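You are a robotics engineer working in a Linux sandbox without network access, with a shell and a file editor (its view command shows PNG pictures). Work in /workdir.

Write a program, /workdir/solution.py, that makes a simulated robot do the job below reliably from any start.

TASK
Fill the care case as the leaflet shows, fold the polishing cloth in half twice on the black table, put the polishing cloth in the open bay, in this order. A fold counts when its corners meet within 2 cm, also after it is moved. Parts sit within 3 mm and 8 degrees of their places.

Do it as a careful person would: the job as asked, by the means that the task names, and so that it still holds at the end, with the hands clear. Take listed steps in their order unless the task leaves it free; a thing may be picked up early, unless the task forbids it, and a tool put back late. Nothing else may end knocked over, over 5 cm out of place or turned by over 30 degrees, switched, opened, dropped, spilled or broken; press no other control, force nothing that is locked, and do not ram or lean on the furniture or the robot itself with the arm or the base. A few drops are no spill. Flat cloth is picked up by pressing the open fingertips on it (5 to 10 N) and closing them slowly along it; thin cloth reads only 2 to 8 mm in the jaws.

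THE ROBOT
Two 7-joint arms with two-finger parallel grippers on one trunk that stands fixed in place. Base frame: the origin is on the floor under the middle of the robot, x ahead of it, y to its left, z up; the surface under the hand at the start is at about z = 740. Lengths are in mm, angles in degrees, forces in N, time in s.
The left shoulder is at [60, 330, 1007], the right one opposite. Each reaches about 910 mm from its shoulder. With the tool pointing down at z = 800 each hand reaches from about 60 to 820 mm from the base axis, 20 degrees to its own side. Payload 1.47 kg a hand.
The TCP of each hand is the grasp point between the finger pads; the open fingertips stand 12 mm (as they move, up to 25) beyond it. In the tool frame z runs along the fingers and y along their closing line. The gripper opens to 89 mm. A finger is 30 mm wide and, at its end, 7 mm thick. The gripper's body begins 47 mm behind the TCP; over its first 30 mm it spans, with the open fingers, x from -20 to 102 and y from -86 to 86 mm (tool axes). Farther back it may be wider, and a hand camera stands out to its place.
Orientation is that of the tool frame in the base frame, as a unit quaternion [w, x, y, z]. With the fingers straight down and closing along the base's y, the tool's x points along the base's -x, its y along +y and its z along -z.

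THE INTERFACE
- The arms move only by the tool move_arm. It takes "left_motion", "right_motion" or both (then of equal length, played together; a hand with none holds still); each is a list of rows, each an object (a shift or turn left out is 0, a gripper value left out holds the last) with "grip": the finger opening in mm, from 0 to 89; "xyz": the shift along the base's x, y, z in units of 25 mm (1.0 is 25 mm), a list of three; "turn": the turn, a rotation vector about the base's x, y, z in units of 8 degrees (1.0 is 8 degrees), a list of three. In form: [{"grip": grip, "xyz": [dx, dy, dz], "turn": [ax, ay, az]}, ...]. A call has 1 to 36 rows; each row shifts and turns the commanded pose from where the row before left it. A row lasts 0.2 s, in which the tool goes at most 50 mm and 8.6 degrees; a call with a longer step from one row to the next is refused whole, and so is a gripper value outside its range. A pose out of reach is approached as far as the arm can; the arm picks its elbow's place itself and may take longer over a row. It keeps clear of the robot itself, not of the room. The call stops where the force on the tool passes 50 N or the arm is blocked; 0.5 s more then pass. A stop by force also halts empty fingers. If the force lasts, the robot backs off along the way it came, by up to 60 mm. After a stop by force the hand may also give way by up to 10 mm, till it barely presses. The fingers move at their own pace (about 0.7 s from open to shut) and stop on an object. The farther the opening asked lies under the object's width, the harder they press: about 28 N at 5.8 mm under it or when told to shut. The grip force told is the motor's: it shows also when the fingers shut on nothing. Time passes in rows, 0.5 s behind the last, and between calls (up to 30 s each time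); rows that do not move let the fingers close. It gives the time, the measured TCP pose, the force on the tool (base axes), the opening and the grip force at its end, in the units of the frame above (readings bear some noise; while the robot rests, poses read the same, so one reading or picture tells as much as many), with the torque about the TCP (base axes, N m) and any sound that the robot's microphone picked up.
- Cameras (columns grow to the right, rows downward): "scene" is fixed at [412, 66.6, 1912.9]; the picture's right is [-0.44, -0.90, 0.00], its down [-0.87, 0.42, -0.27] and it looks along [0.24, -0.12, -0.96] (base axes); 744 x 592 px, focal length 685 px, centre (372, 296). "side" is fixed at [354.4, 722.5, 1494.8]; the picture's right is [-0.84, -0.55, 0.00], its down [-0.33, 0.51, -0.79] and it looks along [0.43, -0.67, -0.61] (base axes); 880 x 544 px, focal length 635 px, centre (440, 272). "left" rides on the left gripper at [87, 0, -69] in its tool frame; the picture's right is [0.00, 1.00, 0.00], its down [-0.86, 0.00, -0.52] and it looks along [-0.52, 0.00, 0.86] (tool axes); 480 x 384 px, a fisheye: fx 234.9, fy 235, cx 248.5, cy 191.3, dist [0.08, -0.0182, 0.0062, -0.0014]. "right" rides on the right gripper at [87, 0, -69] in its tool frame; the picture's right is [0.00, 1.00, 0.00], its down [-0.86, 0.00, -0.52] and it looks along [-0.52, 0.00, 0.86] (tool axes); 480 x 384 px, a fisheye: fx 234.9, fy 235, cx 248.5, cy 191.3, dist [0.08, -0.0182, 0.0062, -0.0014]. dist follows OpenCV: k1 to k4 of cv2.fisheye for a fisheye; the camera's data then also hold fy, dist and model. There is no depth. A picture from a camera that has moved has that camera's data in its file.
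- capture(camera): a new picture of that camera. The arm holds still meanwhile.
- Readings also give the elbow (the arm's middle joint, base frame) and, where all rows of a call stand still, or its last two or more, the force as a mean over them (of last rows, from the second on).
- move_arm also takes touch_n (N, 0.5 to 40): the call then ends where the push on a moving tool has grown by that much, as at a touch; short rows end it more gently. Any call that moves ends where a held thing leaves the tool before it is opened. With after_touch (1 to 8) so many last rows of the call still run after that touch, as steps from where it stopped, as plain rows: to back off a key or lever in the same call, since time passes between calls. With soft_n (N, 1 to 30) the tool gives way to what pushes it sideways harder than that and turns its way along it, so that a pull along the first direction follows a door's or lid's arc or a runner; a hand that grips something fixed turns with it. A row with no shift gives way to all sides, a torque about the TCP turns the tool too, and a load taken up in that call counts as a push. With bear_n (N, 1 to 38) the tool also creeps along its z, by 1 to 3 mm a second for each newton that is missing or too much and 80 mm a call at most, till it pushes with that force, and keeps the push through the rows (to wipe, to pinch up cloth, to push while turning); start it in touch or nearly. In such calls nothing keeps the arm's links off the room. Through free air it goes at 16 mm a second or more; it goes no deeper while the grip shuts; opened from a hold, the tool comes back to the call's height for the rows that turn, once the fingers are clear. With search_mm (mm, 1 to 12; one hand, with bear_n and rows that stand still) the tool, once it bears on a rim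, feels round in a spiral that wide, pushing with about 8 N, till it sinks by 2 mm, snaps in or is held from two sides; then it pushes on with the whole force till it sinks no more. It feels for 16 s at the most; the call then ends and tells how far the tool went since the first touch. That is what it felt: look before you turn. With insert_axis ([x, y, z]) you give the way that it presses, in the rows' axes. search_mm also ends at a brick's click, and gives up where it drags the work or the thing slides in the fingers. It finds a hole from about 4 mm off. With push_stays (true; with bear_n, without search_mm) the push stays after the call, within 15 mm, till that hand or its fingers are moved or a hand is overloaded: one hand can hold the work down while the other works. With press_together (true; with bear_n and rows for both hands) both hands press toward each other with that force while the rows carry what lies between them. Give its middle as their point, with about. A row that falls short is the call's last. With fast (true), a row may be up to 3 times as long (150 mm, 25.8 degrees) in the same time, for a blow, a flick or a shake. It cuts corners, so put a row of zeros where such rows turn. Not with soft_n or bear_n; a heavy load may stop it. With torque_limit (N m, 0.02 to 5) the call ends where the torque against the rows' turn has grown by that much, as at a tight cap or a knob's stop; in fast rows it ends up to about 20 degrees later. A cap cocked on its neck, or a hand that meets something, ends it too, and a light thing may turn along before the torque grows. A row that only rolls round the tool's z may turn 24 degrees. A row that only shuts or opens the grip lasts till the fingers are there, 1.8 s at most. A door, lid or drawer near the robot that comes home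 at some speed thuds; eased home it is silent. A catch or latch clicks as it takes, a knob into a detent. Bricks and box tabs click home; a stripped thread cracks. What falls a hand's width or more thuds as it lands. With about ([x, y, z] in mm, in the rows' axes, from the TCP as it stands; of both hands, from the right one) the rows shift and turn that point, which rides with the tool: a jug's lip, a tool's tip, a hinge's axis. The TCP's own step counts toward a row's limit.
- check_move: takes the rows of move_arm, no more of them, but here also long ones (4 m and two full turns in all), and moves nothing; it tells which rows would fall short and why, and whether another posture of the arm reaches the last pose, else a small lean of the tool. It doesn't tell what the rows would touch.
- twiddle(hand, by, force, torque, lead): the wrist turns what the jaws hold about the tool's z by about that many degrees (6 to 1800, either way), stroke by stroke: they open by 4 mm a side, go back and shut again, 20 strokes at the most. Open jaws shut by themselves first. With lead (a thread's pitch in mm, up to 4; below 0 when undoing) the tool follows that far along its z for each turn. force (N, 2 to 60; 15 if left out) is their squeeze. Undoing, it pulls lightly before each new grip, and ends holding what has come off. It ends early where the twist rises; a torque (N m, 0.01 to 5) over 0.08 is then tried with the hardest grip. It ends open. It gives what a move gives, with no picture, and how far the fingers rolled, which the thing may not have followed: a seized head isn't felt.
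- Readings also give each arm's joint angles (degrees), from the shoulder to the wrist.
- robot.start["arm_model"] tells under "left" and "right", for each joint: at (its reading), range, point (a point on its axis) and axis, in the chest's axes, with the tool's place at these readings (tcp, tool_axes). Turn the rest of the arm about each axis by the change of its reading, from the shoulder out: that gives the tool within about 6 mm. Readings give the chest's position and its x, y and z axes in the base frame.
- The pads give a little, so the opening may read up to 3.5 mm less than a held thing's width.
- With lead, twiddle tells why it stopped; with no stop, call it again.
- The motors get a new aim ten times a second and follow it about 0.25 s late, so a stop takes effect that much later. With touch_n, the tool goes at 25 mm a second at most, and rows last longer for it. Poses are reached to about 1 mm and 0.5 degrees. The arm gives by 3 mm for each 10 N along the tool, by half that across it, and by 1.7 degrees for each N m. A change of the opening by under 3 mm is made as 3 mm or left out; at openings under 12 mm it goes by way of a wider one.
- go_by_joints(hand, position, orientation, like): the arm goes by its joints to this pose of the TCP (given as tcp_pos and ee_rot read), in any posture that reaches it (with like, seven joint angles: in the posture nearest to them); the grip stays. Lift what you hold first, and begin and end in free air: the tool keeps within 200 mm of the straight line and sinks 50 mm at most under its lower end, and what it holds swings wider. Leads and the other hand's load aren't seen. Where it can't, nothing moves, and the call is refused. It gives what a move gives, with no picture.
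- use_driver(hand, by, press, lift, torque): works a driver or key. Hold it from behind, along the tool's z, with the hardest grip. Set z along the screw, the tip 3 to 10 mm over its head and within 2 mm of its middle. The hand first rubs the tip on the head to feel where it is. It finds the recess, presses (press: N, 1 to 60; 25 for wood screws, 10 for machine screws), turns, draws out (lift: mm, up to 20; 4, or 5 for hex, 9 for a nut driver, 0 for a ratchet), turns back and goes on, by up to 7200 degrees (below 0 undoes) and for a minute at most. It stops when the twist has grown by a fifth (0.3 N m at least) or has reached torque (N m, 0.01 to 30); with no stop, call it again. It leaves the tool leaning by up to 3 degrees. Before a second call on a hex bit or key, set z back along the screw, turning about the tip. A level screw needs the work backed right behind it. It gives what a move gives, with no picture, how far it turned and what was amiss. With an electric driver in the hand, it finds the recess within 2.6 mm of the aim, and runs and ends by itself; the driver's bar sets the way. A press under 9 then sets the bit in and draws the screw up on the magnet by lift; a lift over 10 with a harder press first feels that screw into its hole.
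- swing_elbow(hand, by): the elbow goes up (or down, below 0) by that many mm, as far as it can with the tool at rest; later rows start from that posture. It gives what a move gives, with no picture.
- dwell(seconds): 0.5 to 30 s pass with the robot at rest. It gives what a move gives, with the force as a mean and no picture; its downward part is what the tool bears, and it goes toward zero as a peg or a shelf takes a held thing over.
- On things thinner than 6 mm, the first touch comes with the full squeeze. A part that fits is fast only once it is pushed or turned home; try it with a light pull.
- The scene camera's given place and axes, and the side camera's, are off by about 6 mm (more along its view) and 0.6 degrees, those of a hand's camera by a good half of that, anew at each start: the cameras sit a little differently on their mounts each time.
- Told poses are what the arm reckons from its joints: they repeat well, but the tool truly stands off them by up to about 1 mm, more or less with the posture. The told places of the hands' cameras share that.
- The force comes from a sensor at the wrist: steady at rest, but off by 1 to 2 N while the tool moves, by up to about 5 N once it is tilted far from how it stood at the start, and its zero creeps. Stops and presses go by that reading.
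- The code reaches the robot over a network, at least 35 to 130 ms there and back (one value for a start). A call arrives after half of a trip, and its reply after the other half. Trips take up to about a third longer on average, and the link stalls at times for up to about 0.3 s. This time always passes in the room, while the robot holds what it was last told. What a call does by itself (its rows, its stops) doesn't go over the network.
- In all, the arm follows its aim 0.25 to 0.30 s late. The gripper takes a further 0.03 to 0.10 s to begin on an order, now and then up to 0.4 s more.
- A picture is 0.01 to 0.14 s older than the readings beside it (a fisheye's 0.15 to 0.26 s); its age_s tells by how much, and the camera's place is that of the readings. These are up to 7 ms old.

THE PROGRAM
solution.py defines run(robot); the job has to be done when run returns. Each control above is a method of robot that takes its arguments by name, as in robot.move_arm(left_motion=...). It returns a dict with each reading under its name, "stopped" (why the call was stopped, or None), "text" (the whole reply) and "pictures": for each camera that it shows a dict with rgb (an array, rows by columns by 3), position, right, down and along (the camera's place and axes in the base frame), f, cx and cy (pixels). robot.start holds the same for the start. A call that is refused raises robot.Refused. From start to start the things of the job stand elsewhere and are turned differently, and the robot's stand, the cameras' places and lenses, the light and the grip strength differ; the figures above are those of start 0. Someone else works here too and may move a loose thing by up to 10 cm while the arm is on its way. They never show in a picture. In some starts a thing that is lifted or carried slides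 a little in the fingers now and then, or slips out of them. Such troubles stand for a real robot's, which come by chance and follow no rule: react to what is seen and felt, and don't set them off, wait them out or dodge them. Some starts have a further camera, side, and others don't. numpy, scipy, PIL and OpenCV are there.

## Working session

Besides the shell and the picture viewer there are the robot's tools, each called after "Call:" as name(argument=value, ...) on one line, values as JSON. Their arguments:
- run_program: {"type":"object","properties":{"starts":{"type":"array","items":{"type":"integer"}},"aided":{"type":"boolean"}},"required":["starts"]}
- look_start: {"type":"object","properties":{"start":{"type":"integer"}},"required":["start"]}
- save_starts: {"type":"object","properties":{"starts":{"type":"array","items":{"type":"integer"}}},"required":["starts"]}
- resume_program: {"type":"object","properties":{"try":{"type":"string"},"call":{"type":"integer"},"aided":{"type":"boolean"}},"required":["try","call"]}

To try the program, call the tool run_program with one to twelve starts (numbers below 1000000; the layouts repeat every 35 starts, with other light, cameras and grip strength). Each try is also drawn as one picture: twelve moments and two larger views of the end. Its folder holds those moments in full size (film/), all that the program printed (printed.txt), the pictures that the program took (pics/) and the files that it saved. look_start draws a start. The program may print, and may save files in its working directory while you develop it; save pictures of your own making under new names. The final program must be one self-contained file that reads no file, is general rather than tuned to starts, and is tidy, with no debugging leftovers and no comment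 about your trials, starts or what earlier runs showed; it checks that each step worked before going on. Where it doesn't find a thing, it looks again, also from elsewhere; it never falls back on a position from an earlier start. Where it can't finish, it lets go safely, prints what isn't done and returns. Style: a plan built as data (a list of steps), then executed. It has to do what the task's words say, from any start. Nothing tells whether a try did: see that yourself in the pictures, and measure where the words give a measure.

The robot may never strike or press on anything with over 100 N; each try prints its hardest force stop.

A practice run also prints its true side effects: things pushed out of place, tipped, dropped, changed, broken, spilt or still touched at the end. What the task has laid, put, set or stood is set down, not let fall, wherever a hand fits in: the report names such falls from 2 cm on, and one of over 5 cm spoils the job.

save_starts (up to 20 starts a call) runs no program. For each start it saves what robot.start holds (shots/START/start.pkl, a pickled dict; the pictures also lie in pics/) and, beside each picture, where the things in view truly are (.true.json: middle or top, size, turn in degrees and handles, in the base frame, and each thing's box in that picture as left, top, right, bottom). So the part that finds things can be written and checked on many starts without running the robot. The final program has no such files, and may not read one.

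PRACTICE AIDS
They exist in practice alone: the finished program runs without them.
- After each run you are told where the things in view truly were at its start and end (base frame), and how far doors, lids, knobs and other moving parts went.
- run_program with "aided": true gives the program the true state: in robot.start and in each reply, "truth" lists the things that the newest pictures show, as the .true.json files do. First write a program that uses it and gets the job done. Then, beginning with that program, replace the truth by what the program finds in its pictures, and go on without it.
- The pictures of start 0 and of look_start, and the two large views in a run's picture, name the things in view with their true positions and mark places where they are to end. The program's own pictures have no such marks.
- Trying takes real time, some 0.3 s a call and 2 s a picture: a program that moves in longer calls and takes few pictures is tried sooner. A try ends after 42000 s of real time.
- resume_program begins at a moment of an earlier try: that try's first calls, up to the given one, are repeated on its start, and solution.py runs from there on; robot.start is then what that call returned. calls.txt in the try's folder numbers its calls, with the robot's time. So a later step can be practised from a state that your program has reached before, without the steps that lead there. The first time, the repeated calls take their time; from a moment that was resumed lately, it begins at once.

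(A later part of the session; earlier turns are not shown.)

View /workdir/view/a.png

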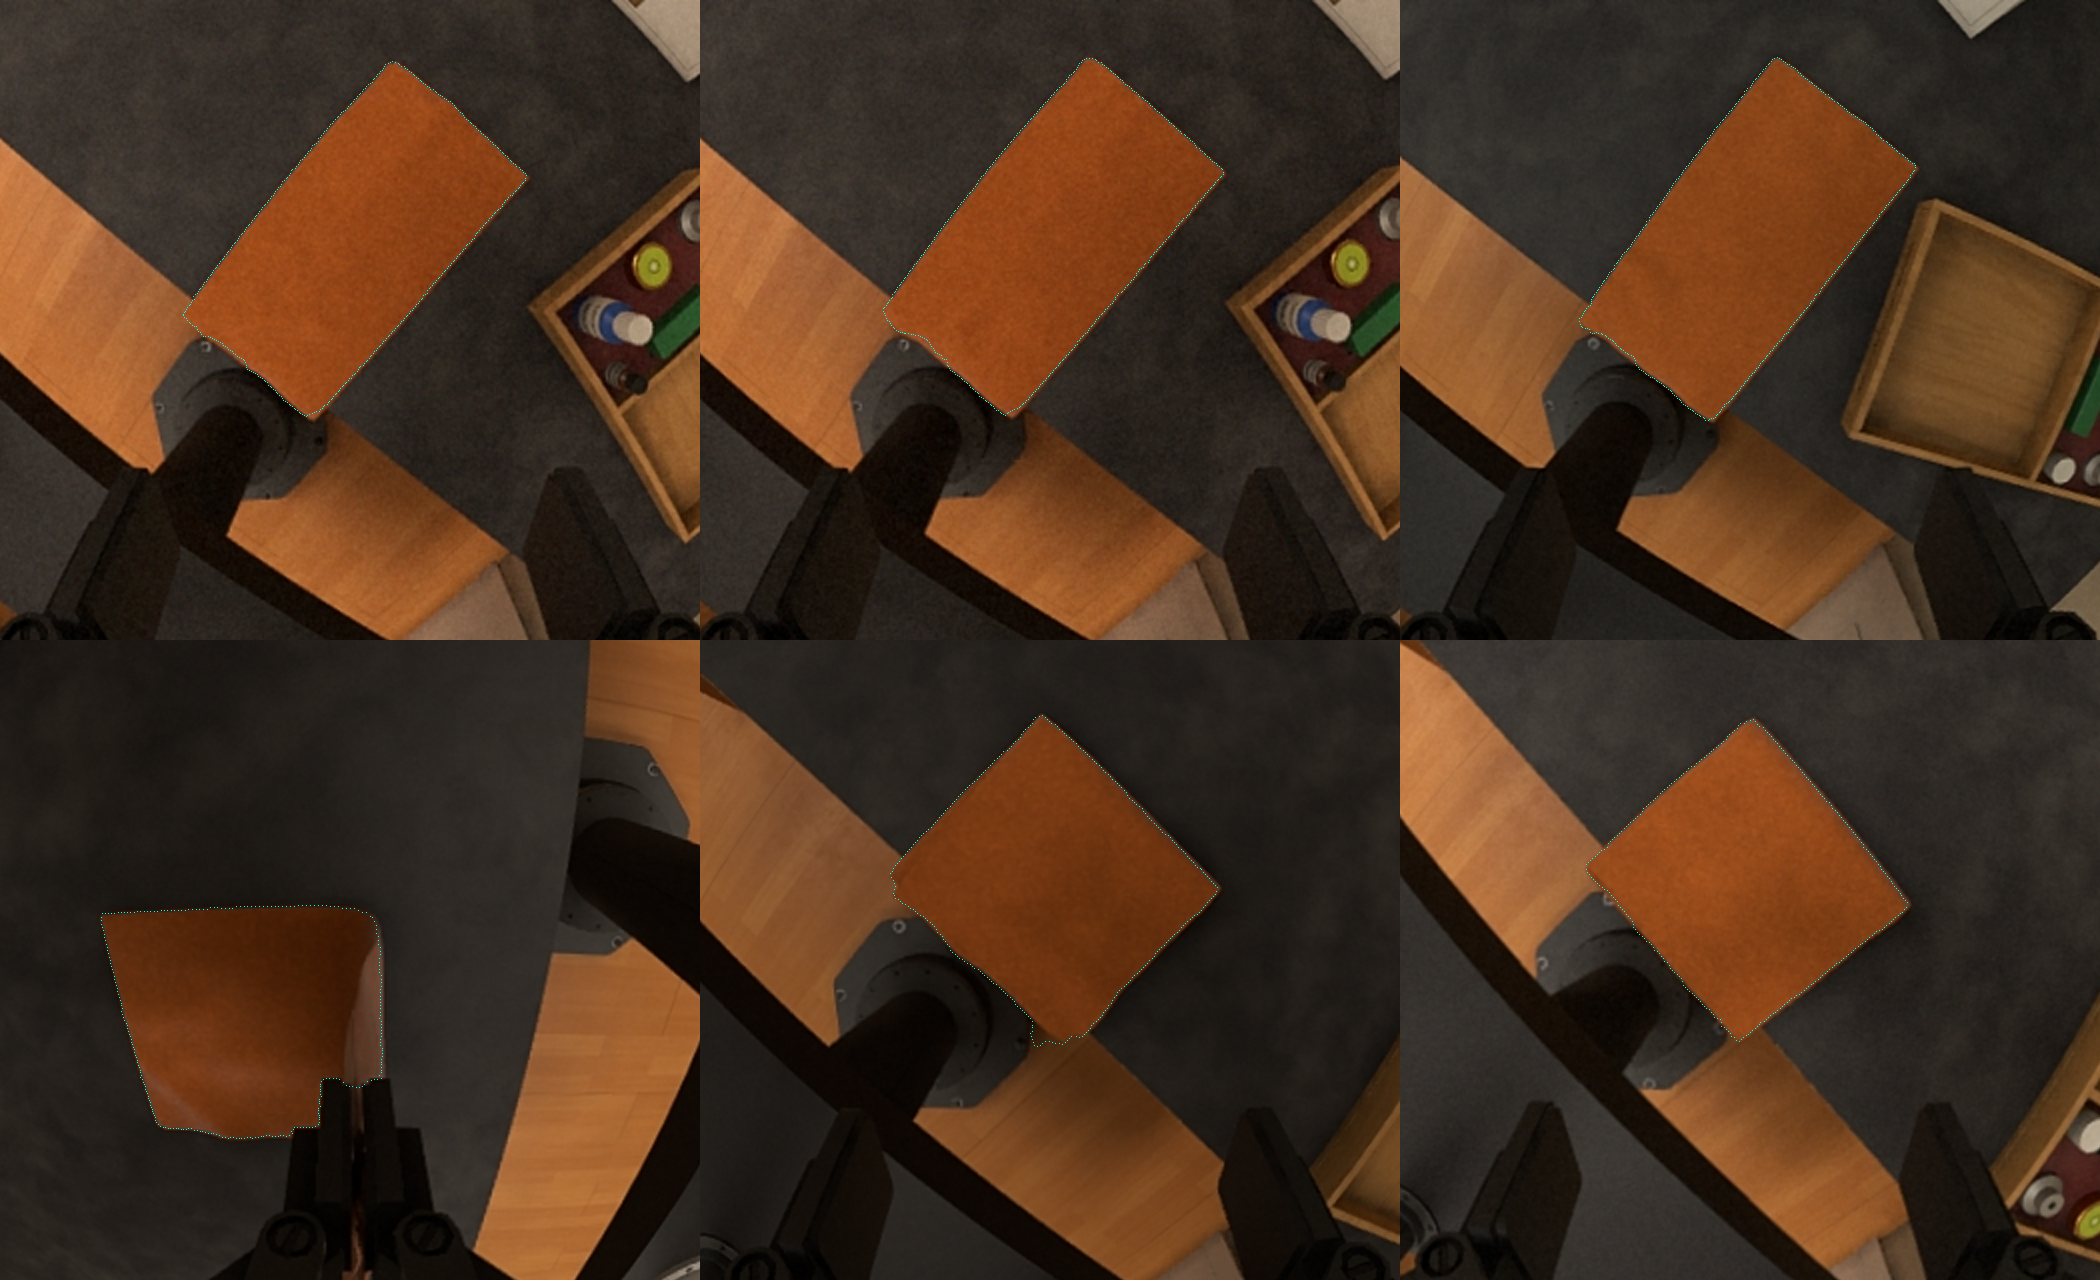

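```bash
cd /workdir; wc -l src/*.py; cat b.sh
```

```text
   195 src/a_base.py
   254 src/b_body.py
   364 src/c_sight.py
   331 src/c_sight2.py
   135 src/d_bench.py
   442 src/e_parts.py
   582 src/f_cloth.py
    70 src/g_plan.py
  2373 total
#!/bin/bash
cd /workdir; ./build.sh src/a_base.py src/b_body.py src/c_sight.py src/c_sight2.py src/d_bench.py src/e_parts.py src/f_cloth.py src/g_plan.py "$@"
```

```bash
cd /workdir; cat src/f_cloth.py | head -420
```

```text
# ---------------------------------------------------------------- the cloth

CLOTH_Z = TABLE_Z + 1.0
CORNER_GAP, CORNER_FORCE, CORNER_DEPTH, CORNER_MARGIN = 44.0, 7.0, 38.0, 17.0
RIDGE_GAP, RIDGE_FORCE, RIDGE_LEAN = 44.0, 10.0, 22.0
HANG_Z = 1050.0
FINGER_END = 7.0
ONE_LAYER = 3.3
VIEW_DISTANCE = {1: 470.0, 2: 420.0, 4: 300.0}
OVERHANG, CLAMP_LEANS, CLAMP_SPACING = 21.0, (32.0, 29.0, 26.0, 23.0, 20.0, 17.0), 120.0
FLAP_FALL, LAY_HEIGHT, ARC_POWER, LAY_LEAN = 8.0, 14.0, 1.5, 20
ONE_HAND = None


@dataclass(frozen=True)
class Hold:
    """A way to pinch a corner, the hand's bearing once the cloth hangs, and the way (along x) in which it is laid."""
    pose: Pose
    yaw: float
    way: float
    cost: float


@dataclass(frozen=True)
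class Grasp:
    """Holds for both hands. Where they are in each other's way, one pinches first and then leans aside."""
    holds: dict
    spacing: float
    aside: dict


def jaw_pose(lower_tip, yaw, lean, gap):
    """The pose of a hand that leans away from the robot and has its lower fingertip at a place."""
    closing = np.array([np.cos(np.radians(lean)), 0.0, np.sin(np.radians(lean))])
    return Pose.by_tip(lower_tip + closing * gap / 2, yaw, [lean, 0.0], gap).raised(FINGER_END * closing[2])


class Cloth:
    """Spreads, folds and stows the cloth."""

    def __init__(self, bench):
        self.bench, self.body = bench, bench.body
        self.seen = None
        self.expected, self.layers = None, 1
        self.doubtful = []
        self.smoothings = []
        self.best_cover, self.idle_rounds = 0.0, 0
        self.corners_near = False

    @cached_property
    def middle(self):
        """The middle of a free patch of table, left of the case, on which both hands can work the cloth."""
        room = self.bench.room
        first = np.array([room.near + 180.0, max(self.bench.things["case"][:, 1].max() + 235.0, 20.0)])
        places = first + np.array(list(itertools.product(range(0, 80, 10), range(0, 320, 10))))
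        patch = Grid([10.0, 0.0], np.array([190.0, 215.0]), 10.0).xy.reshape(-1, 2)
        intrusion = np.maximum(-room.off_leaflet(at(places[:, None] + patch, TABLE_Z)).min(1), 0.0)
        return places[np.argmin(6.0 * intrusion + 0.3 * np.abs(places - [440.0, 0.0]).sum(1))]

    @cached_property
    def lane(self):
        """The y of the strip of table on which the halved cloth is worked: as nearly between the arms as the case allows."""
        near = self.bench.room.near
        first = max(self.bench.things["case"][:, 1].max() + 92.0, 0.0)
        for y in np.arange(first, first + 120.0, 5.0):
            poses = [Pose.by_tip([x, y - CLAMP_SPACING / 2, TABLE_Z + 10.0], -90.0, [np.interp(x - near, [0.0, 140.0], [30.0, -20.0]), 0.0])
                     for x in np.arange(near, max(near + 200.0, 625.0), 15.0)]
            if min(self.bench.clearance(pose, 30.0) for pose in poses) > 8.0:
                break
        return y

    @property
    def bay(self):
        case = self.bench.room.case
        return Frame(case.to_room([0.0, BAY_Y]), case.yaw)

    # -- looking

    def expect(self, xy, layers=1):
        """The cloth has been handled; the next look at it goes to this place, if one is known."""
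        self.seen, self.expected, self.layers = None, xy, layers

    @property
    def sheet(self):
        self.seen = self.seen or self.survey()
        return self.seen

    def survey(self):
        """Look at the whole cloth with the right hand's camera."""
        body, room = self.body, self.bench.room
        for farther in (0.0, 40.0, 80.0, 120.0):
            if self.expected is None:
                outline, _ = find_cloth(self.bench.overlook(), room, cell=2.0)
                self.expected = self.middle if outline is None else box_around(outline)[0].xy
            floor = FLOOR_Z if room.case.outside(self.expected, CASE_HALF) < 0.0 else TABLE_Z
            level = floor + max(3.0, 1.6 * self.layers)
            body.park(["left"])
            view = body.look_from("right", body.viewpoint("right", at(self.expected, level), VIEW_DISTANCE[self.layers] + farther))
            outline, whole = find_cloth(view, room, level)
            if whole:
                return Sheet(view, outline)
            self.expect(None if outline is None else box_around(outline)[0].xy)
        raise Trouble("the cloth is not wholly in view")

    def lies_flat(self):
        return self.sheet.misfit([CLOTH, CLOTH[::-1]]) < (5.0 if self.smoothings else 11.0)

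    def lies_halved(self):
        sizes = [size / [2, 1] + [-2.0, 3.0] for size in (CLOTH, CLOTH[::-1])]
        return self.sheet.misfit(sizes + [size[::-1] for size in sizes]) < 14.0

    def lies_quartered(self):
        return self.sheet.misfit([CLOTH / 2 - 2.0, CLOTH[::-1] / 2 - 2.0]) < 18.0

    def owed_turn(self, layers):
        """The turn that brings an end of the halved cloth, or the four corners of the folded one, toward the robot."""
        if layers == 2:
            return 90.0 * (self.sheet.sides[1] > self.sheet.sides[0])
        return 0.0 if self.corners_near else 180.0

    def overhangs(self, layers):
        """Whether the cloth lies in the lane, with its near end standing evenly over the table's edge."""
        room, sheet = self.bench.room, self.sheet
        if self.owed_turn(layers) or not (self.lies_halved() if layers == 2 else self.lies_quartered()):
            return False
        room.near = find_near_edge(sheet.view, room, self.lane)
        ends = sheet.vertices[[0, 3]]
        lacks = OVERHANG - (room.near - ends[:, 0])
        return abs(lacks.mean()) < 6.0 and np.ptp(lacks) < 8.0 and abs(ends[:, 1].mean() - self.lane) < 12.0

    def lies_in_bay(self):
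        return self.sheet.cover < 0.34 and self.bay.outside(self.sheet.centre, BAY_HALF / 2) < 0.0

    def clears_walls(self):
        return self.lies_in_bay() and self.bay.outside(self.sheet.outline, BAY_HALF).max() < 4.0

    # -- handling

    def rub(self, gap, stages, force):
        """Bear on the cloth while the hands go through stages, each an opening and the poses at its end."""
        poses, grips = {h: [self.body.aim[h]] for h in stages[0][1]}, [gap]
        for end_gap, ends in stages:
            begins, begin_gap = {h: p[-1] for h, p in poses.items()}, grips[-1]
            count = max(abs(end_gap - begin_gap) / 7.7, *(max(norm(p.pos[:2] - begins[h].pos[:2]) / 10.0,
                                                              abs(p.yaw - begins[h].yaw) / 5.0) for h, p in ends.items()))
            for share in np.linspace(0.0, 1.0, int(np.clip(np.ceil(count), 2, 28 // len(stages))) + 1)[1:]:
                grips.append(begin_gap + share * (end_gap - begin_gap))
                for hand, end in ends.items():
                    poses[hand].append(begins[hand].toward(end.at_height(begins[hand].pos[2]), share))
        self.body.press({h: [p.raised(tip_length(g)) for p, g in zip(way + way[-1:] * 2, grips + grips[-1:] * 2)]
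                         for h, way in poses.items()}, grips + grips[-1:] * 2, force)

    def pinch(self, poses, gap, force):
        """Press the open fingertips on the cloth, close them along it and lift a little."""
        body = self.body
        self.bench.approach(poses, gap, self.travel_height(poses))
        self.rub(gap, [(0.0, poses)], force)
        body.move({h: Pose.by_tip(p.tip(gap), p.yaw, p.lean).raised(20.0) for h, p in poses.items()}, speed=60.0, rest=2)
        if not all(self.holds(h) for h in poses):
            raise Trouble("the fingers closed without the cloth")

    def travel_height(self, poses):
        from_afar = any(norm(self.body.aim[h].pos[:2] - p.pos[:2]) > 100.0 for h, p in poses.items())
        return CLEAR_Z if from_afar else TABLE_Z + 60.0

    def holds(self, hand):
        return 0.7 < self.body.gap(hand) < 22.0

    def carry(self, ways, speed, **options):
        """Take the fingertips along ways, each a list of places with the hand's bearing there."""
        return self.body.move({h: [self.body.reaching(h, tip, yaw) for tip, yaw in way] for h, way in ways.items()},
                              speed=speed, **options)

    def carry_both(self, stations, y, yaws, speed, leans=None, **options):
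        """Take both hands side by side through stations, each an x, a height and a spacing."""
        stations = stations[:1] + [station for a, b in itertools.pairwise(stations) for station in np.linspace(a, b, 4)[1:]]
        return self.body.move({h: [self.body.reaching(h, [x, y + SIDE[h] * spacing / 2, z], yaws[h],
                                                      lean=leans[h] if leans else np.zeros(2))
                                   for x, z, spacing in stations] for h in HANDS}, speed=speed, **options)

    def let_go(self):
        """Lay down what is held of the cloth on the free patch, and lift the hands off it."""
        body = self.body
        self.expect(None)
        tips = {h: body.aim[h].tip() for h in HANDS if self.holds(h)}
        try:
            if any(tip[2] > TABLE_Z + 45.0 for tip in tips.values()):
                here, there = np.mean(list(tips.values()), 0)[:2], self.middle + [60.0, 0.0]
                way = [(here, 950.0), (there - [130.0, 0.0], 950.0), (there, TABLE_Z + 20.0)]
                self.carry({h: [(at(tip[:2] + xy - here, z), body.aim[h].yaw) for xy, z in way] for h, tip in tips.items()}, 160.0)
        finally:
            if tips:
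                body.set_grip(list(tips), [45.0])
        body.rise(HANDS, CLEAR_Z)

    # -- spreading it

    def open_out(self):
        """One round toward a flat cloth: smooth it if little is amiss, else hang it by two places and lay it anew."""
        cover = self.sheet.cover
        if self.smoothings and cover > 0.86:
            self.smooth(self.smoothings.pop(0))
            return
        self.smoothings = []
        self.best_cover, self.idle_rounds = (cover, 0) if cover > self.best_cover + 0.02 else (self.best_cover, self.idle_rounds + 1)
        stuck = self.idle_rounds >= 3 and cover < 0.7
        grasp = None if stuck or self.bench.room.case.outside(self.sheet.centre, CASE_HALF) < 0.0 else self.choose_grasp()
        if grasp is None:
            self.best_cover = 0.0
            self.fetch()
            return
        poses = {h: hold.pose for h, hold in grasp.holds.items()}
        self.doubtful += [(pose.tip()[:2], 0.5) for pose in poses.values()]
        for hand, aside in grasp.aside.items():
            self.body.park([OTHER[hand]])
            self.pinch({hand: poses.pop(hand)}, CORNER_GAP, CORNER_FORCE)
            self.body.move({hand: aside})
        self.pinch(poses, CORNER_GAP, CORNER_FORCE)
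        self.lay(grasp.holds, self.hang(grasp))

    def fetch(self):
        """Pinch the cloth with one hand, wherever it lies, and lay it on the free patch."""
        room, sheet = self.bench.room, self.sheet
        in_case = room.case.outside(sheet.centre, CASE_HALF) < 0.0
        spots = at(np.linspace(sheet.centre, self.bay.xy, 4), FLOOR_Z + 1.0) if in_case else at(
            sheet.ring[::40] + [45.0 * unit(sheet.centre - xy) for xy in sheet.ring[::40]], CLOTH_Z)
        hand = "right" if in_case or sheet.centre[1] < 150.0 else "left"
        yaws = [(0, self.bay.yaw + turn) for turn in range(0, 360, 90)]
        pose = next((p for spot in spots if room.inside(spot) > 35.0
                     for p in self.bench.stances(hand, spot, yaws, CORNER_GAP)), None)
        if pose is None:
            raise Trouble("the cloth is out of reach")
        self.body.park([OTHER[hand]])
        self.pinch({hand: pose}, CORNER_GAP, CORNER_FORCE)
        way = heading(-SIDE[hand] * 90.0)
        stations = [(pose.tip(), 1080.0), (self.middle - 110.0 * way - [30.0, 0.0], 1080.0),
                    (self.middle + 70.0 * way - [30.0, 0.0], TABLE_Z + 25.0)]
        self.carry({hand: [(at(xy, z), pose.yaw) for xy, z in stations]}, 200.0)
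        self.set_down([hand], way)

    def corner_holds(self, hand, corner, way):
        """The ways to pinch a corner of a cloth that is to be laid this way, the best first.

        A ridge along the hem between the hands lets the cloth hang widest and is easily spread again.
        """
        hem, side = (heading(bearing(-corner.out) + SIDE[hand] * way * turn) for turn in (45.0, -45.0))
        turn = wrap(-SIDE[hand] * 90.0 - bearing(hem))
        out = self.body.outward(hand, self.middle + [0.0, SIDE[hand] * 130.0])
        for cost, closing, inset in ((0.0, side, CORNER_DEPTH * side + CORNER_MARGIN * hem),
                                     (0.5, hem, CORNER_DEPTH * hem + CORNER_MARGIN * side), (0.6, corner.out, -46.0 * corner.out)):
            yaws = sorted((wrap(bearing(closing) + turn + quarter) for quarter in (90.0, -90.0)), key=lambda yaw: -SIDE[hand] * yaw)
            for yaw in yaws:
                pose = next(self.bench.stances(hand, at(corner.xy + inset, CLOTH_Z), [(0, yaw - turn)], CORNER_GAP, 21), None)
                if pose and abs(pose.yaw + turn - out) < ROLL_RANGE:
                    yield Hold(pose, pose.yaw + turn, way, cost)

    def worth(self, corner):
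        """A corner that was just held may be bunched, and one that felt thick is none of the cloth's own."""
        return (corner.score + 0.1) * min((trust for xy, trust in self.doubtful if norm(corner.xy - xy) < 65.0), default=1.0)

    def kinship(self, first, second, way):
        """How likely two corners share a hem that runs clockwise (way 1) or counterclockwise from the first."""
        distance, girth = norm(first.xy - second.xy), len(self.sheet.ring)
        around = way * (first.along - second.along) % girth
        if distance < 100.0 or around > 0.55 * girth:
            return 0.0
        if distance > CLOTH.max() + 12.0 or around > CLOTH.max() + 30.0:
            return 0.15
        if np.take(self.sheet.bends, first.along - way * np.arange(around), mode="wrap").min() < -28.0:
            return 0.35
        if around < distance + 15.0:
            return np.interp(distance, CLOTH.min() - [35.0, 15.0], [0.5, 1.5])
        return 1.0

    def pairs(self):
        """Places for the left and the right hand, each pair with the way to lay the cloth and with its promise."""
        corners = sorted(self.sheet.corners(), key=self.worth, reverse=True)[:6]
        for (first, second), way in itertools.product(itertools.permutations(corners, 2), (1, -1)):
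            yield self.worth(first) * self.worth(second) * self.kinship(first, second, way), first, second, way
        for corner, way in itertools.product(corners, (1, -1)):
            for point in self.sheet.hem_points(corner, way) if corner.score > 0.3 else ():
                value = 0.8 * self.worth(corner) * self.worth(point)
                yield value, point, corner, way
                yield value, corner, point, -way

    def hanging_poses(self, holds, spacing):
        x, y = self.middle
        return {h: self.body.reaching(h, [x - 90.0 * hold.way, y + SIDE[h] * spacing / 2, HANG_Z + 10.0], hold.yaw)
                for h, hold in holds.items()}

    def arranged(self, holds, slack):
        """The least awkward grasp with these holds in which the hands keep clear of each other, and its cost."""
        body = self.body
        poses = {h: hold.pose for h, hold in holds.items()}
        spacing = float(np.clip(norm(poses["left"].tip() - poses["right"].tip()) + 0.4 * slack, 125.0, 240.0))
        ends = self.hanging_poses(holds, spacing)
        asides = [(0.0, {})] + sorted(
            ((0.1 + shift / 250.0, {h: Pose.by_tip(poses[h].tip() + [0.0, SIDE[h] * shift, 35.0], poses[h].yaw, [0.0, -SIDE[h] * 34.0])})
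             for h in HANDS for shift in (0.0, 30.0, 60.0)), key=lambda aside: aside[0])
        for cost, aside in asides:
            starts = {**poses, **aside}
            if (all(body.spans(h, pose) and self.bench.clearance(pose, 5.0) > 5.0 for h, pose in aside.items())
                    and all(body.apart({h: starts[h].toward(ends[h], share) for h in HANDS}, CORNER_GAP * (share == 0.0))
                            for share in np.linspace(0.0, 1.0, 5))):
                return cost, Grasp(holds, spacing, aside)
        return 1.0, None

    def choose_grasp(self):
        """The most promising grasp. When nothing was gained twice, a flap lies along a side: then take a side's ends."""
        best, chosen = 0.0, None
        for value, first, second, way in sorted(self.pairs(), key=lambda pair: -pair[0]):
            leftward = unit(first.xy - second.xy)[1]
            if self.idle_rounds % 3 == 2 and leftward > 0.7:
                value *= 0.3
            if value <= best or leftward < -0.6:
                continue
            slack = way * (first.along - second.along) % len(self.sheet.ring) - norm(first.xy - second.xy)
            for pair in itertools.product(self.corner_holds("left", first, way), self.corner_holds("right", second, way)):
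                promise = value * np.prod([0.95 - 0.5 * hold.cost + 0.05 * way for hold in pair])
                cost, grasp = self.arranged(dict(zip(HANDS, pair)), slack) if promise > best else (1.0, None)
                if promise * (1.0 - cost) > best:
                    best, chosen = promise * (1.0 - cost), grasp
        return chosen

    def hang(self, grasp):
        """Hang the cloth taut between the hands and return their spacing."""
        body = self.body
        poses = self.hanging_poses(grasp.holds, grasp.spacing)
        body.move({h: [body.lifted(h, body.aim[h], 70.0), poses[h]] for h in HANDS})
        body.move(self.hanging_poses(grasp.holds, CLOTH.max()), speed=25.0, touch_n=2.0)
        if not all(self.holds(h) for h in HANDS):
            raise Trouble("a corner left the fingers")
        return norm(body.aim["left"].tip() - body.aim["right"].tip()) - 4.0

    def lay(self, holds, spacing):
        """Lay the hanging cloth by drawing it along the table; a last step back lays the held hem outward."""
        x, y = self.middle
        way = holds["left"].way
        yaws = {h: holds[h].yaw for h in HANDS}
        begin, end = x - 90.0 * way, x + 85.0 if way > 0 else self.bench.room.near + 90.0
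        start = next((s for s in begin - way * np.arange(135.0 if way > 0 else 95.0, 0.0, -5.0) if all(self.body.spans(
            h, self.body.reaching(h, [s, y + SIDE[h] * spacing / 2, HANG_Z], yaws[h])) for h in HANDS)), begin)
        slope = [(begin, HANG_Z + 10.0), (start, HANG_Z), (start + way * 25.0, 995.0), (end - way * 70.0, 822.0), (end, TABLE_Z + 44.0)]
        self.carry_both([(s, z, spacing) for s, z in slope], y, yaws, 200.0)
        self.carry_both([(end - way * 38.0, TABLE_Z + 9.0, spacing)], y, yaws, 80.0)
        self.set_down(HANDS, np.array([way, 0.0]))
        self.smoothings = [way, -way, way]

    def set_down(self, hands, way):
        """Spread the pinched ridges under light pressure, then draw the cloth on a little, which takes the slack out."""
        body = self.body
        self.doubtful = [(body.aim[h].tip()[:2] + 50.0 * way, 0.6 if body.gap(h) < ONE_LAYER else 0.2) for h in hands]
        body.move({h: body.lifted(h, body.aim[h], TABLE_Z + 6.0 - body.aim[h].tip()[2]) for h in hands}, speed=80.0)
        closings = {h: heading(body.aim[h].yaw + 90.0) for h in hands}
        spread = {h: body.aim[h].shifted(at(c * (c @ way) * CORNER_GAP / 2, 0.0)) for h, c in closings.items()}
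        drawn = {h: p.shifted(at(34.0 * way + [0.0, SIDE[h] * 5.0], 0.0)) for h, p in spread.items()}
        stages = [poses for poses in (spread, drawn) if all(body.spans(h, p, -4.0) for h, p in poses.items())]
        self.rub(0.0, [(CORNER_GAP, poses) for poses in stages or [{h: body.aim[h] for h in hands}]], 4.0)
        body.rise(hands, TABLE_Z + 80.0)
        self.expect(self.middle)

    def smooth(self, way):
        """Press on the two far or the two near corners and draw them outward, which takes the slack out."""
        tips = self.sheet.tips
        ends, backs = (tips[[1, 2]], tips[[0, 3]]) if way > 0 else (tips[[0, 3]], tips[[1, 2]])
        spots = at(ends + [20.0 * unit(self.sheet.centre - tip) for tip in ends], CLOTH_Z)
        ways = at([unit(unit(tip - back) + 0.35 * unit(tip - other)) for tip, other, back in zip(ends, ends[::-1], backs)], 0.0)
        for length, yaw in itertools.product((28.0, 20.0, 12.0), (60.0, 100.0, 10.0)):
            pulled = {h: self.body.reaching(h, spot + length * out + [0.0, 0.0, 25.0], SIDE[h] * yaw).raised(-25.0)
                      for h, spot, out in zip(HANDS, spots, ways)}
            if (ends[:, 0].min() + way * length > self.bench.room.near + 8.0
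                    and min(self.bench.clearance(pose, 0.0) for pose in pulled.values()) > 3.0):
                self.bench.approach({h: pulled[h].shifted(-length * out) for h, out in zip(HANDS, ways)}, 0.0)
                self.rub(0.0, [(0.0, pulled)], 3.0)
                self.body.rise(HANDS, TABLE_Z + 60.0)
                self.expect(tips.mean(0))
                return

    # -- folding it

    def halve(self):
        """Pinch the cloth's cross line at both ends, lift it so that the halves hang together, and lay it down."""
        body = self.body
        tips, depth = self.sheet.tips, self.sheet.sides[[0, 2]].mean()
        depth = CLOTH[np.argmin(np.abs(CLOTH - depth - 2.0))]
        middles = tips[:2].mean(0) - tips[2:].mean(0)
        square = across(self.sheet.vertices[1:3].mean(0) - self.sheet.vertices[[0, 3]].mean(0))
        line, spacing = 0.3 * unit(middles) + 0.7 * unit(square), norm(middles) - 32.0
        options = [self.bench.stances(h, at(tips.mean(0) + SIDE[h] * unit(line) * spacing / 2, CLOTH_Z),
                                      [(0, bearing(line)), (0, bearing(-line))], RIDGE_GAP) for h in HANDS]
        pairs = sorted(itertools.product(*(itertools.islice(o, 20) for o in options)),
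                       key=lambda pair: sum(norm(p.lean) ** 2 for p in pair))
        poses = next((dict(zip(HANDS, p)) for p in pairs if body.apart(dict(zip(HANDS, p)), RIDGE_GAP)), None)
        if poses is None:
            raise Trouble("the hands do not fit at the cloth's cross line")
        self.smoothings, self.best_cover = [1, -1], 0.0
        self.pinch(poses, RIDGE_GAP, RIDGE_FORCE)
        x, y = self.middle
        leg, end = depth / 2 - 15.0, x - 70.0
        yaws = {h: poses[h].yaw + 90.0 - bearing(line) for h in HANDS}
        leans = {h: poses[h].lean + [RIDGE_LEAN, 0.0] for h in HANDS}

        def follow(stations, **options):
            self.carry_both([(end + s, TABLE_Z + z, spacing) for s, z in stations], y, yaws, 120.0, leans, **options)

        body.move({h: body.lifted(h, body.aim[h], leg + 5.0) for h in HANDS}, speed=120.0)
        follow([(215.0, leg + 25.0)], rest=2)
        follow([(200.0, leg + 2.0), (155.0, leg - 12.0), (110.0, leg - 42.0), (60.0, leg - 85.0), (15.0, 14.0), (0.0, 12.0)])
        body.set_grip(HANDS, [26.0])
        follow([(-18.0, 20.0), (-48.0, 22.0), (-55.0, 80.0)])
        self.expect(np.array([end + 45.0, y]), 2)
        self.doubtful = []

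    def slide(self, here, there, offsets, level):
        """Slide the folded cloth from one frame to another under the open fingertips, both equally low all the way."""
        body = self.body
        for lean, hand, offset in itertools.product(sorted(range(-18, 19, 6), key=abs), ("right", "left"), offsets):
            turns = 360.0 * round((body.outward(hand, here.xy) - offset - (here.yaw + there.yaw) / 2) / 360.0)
```

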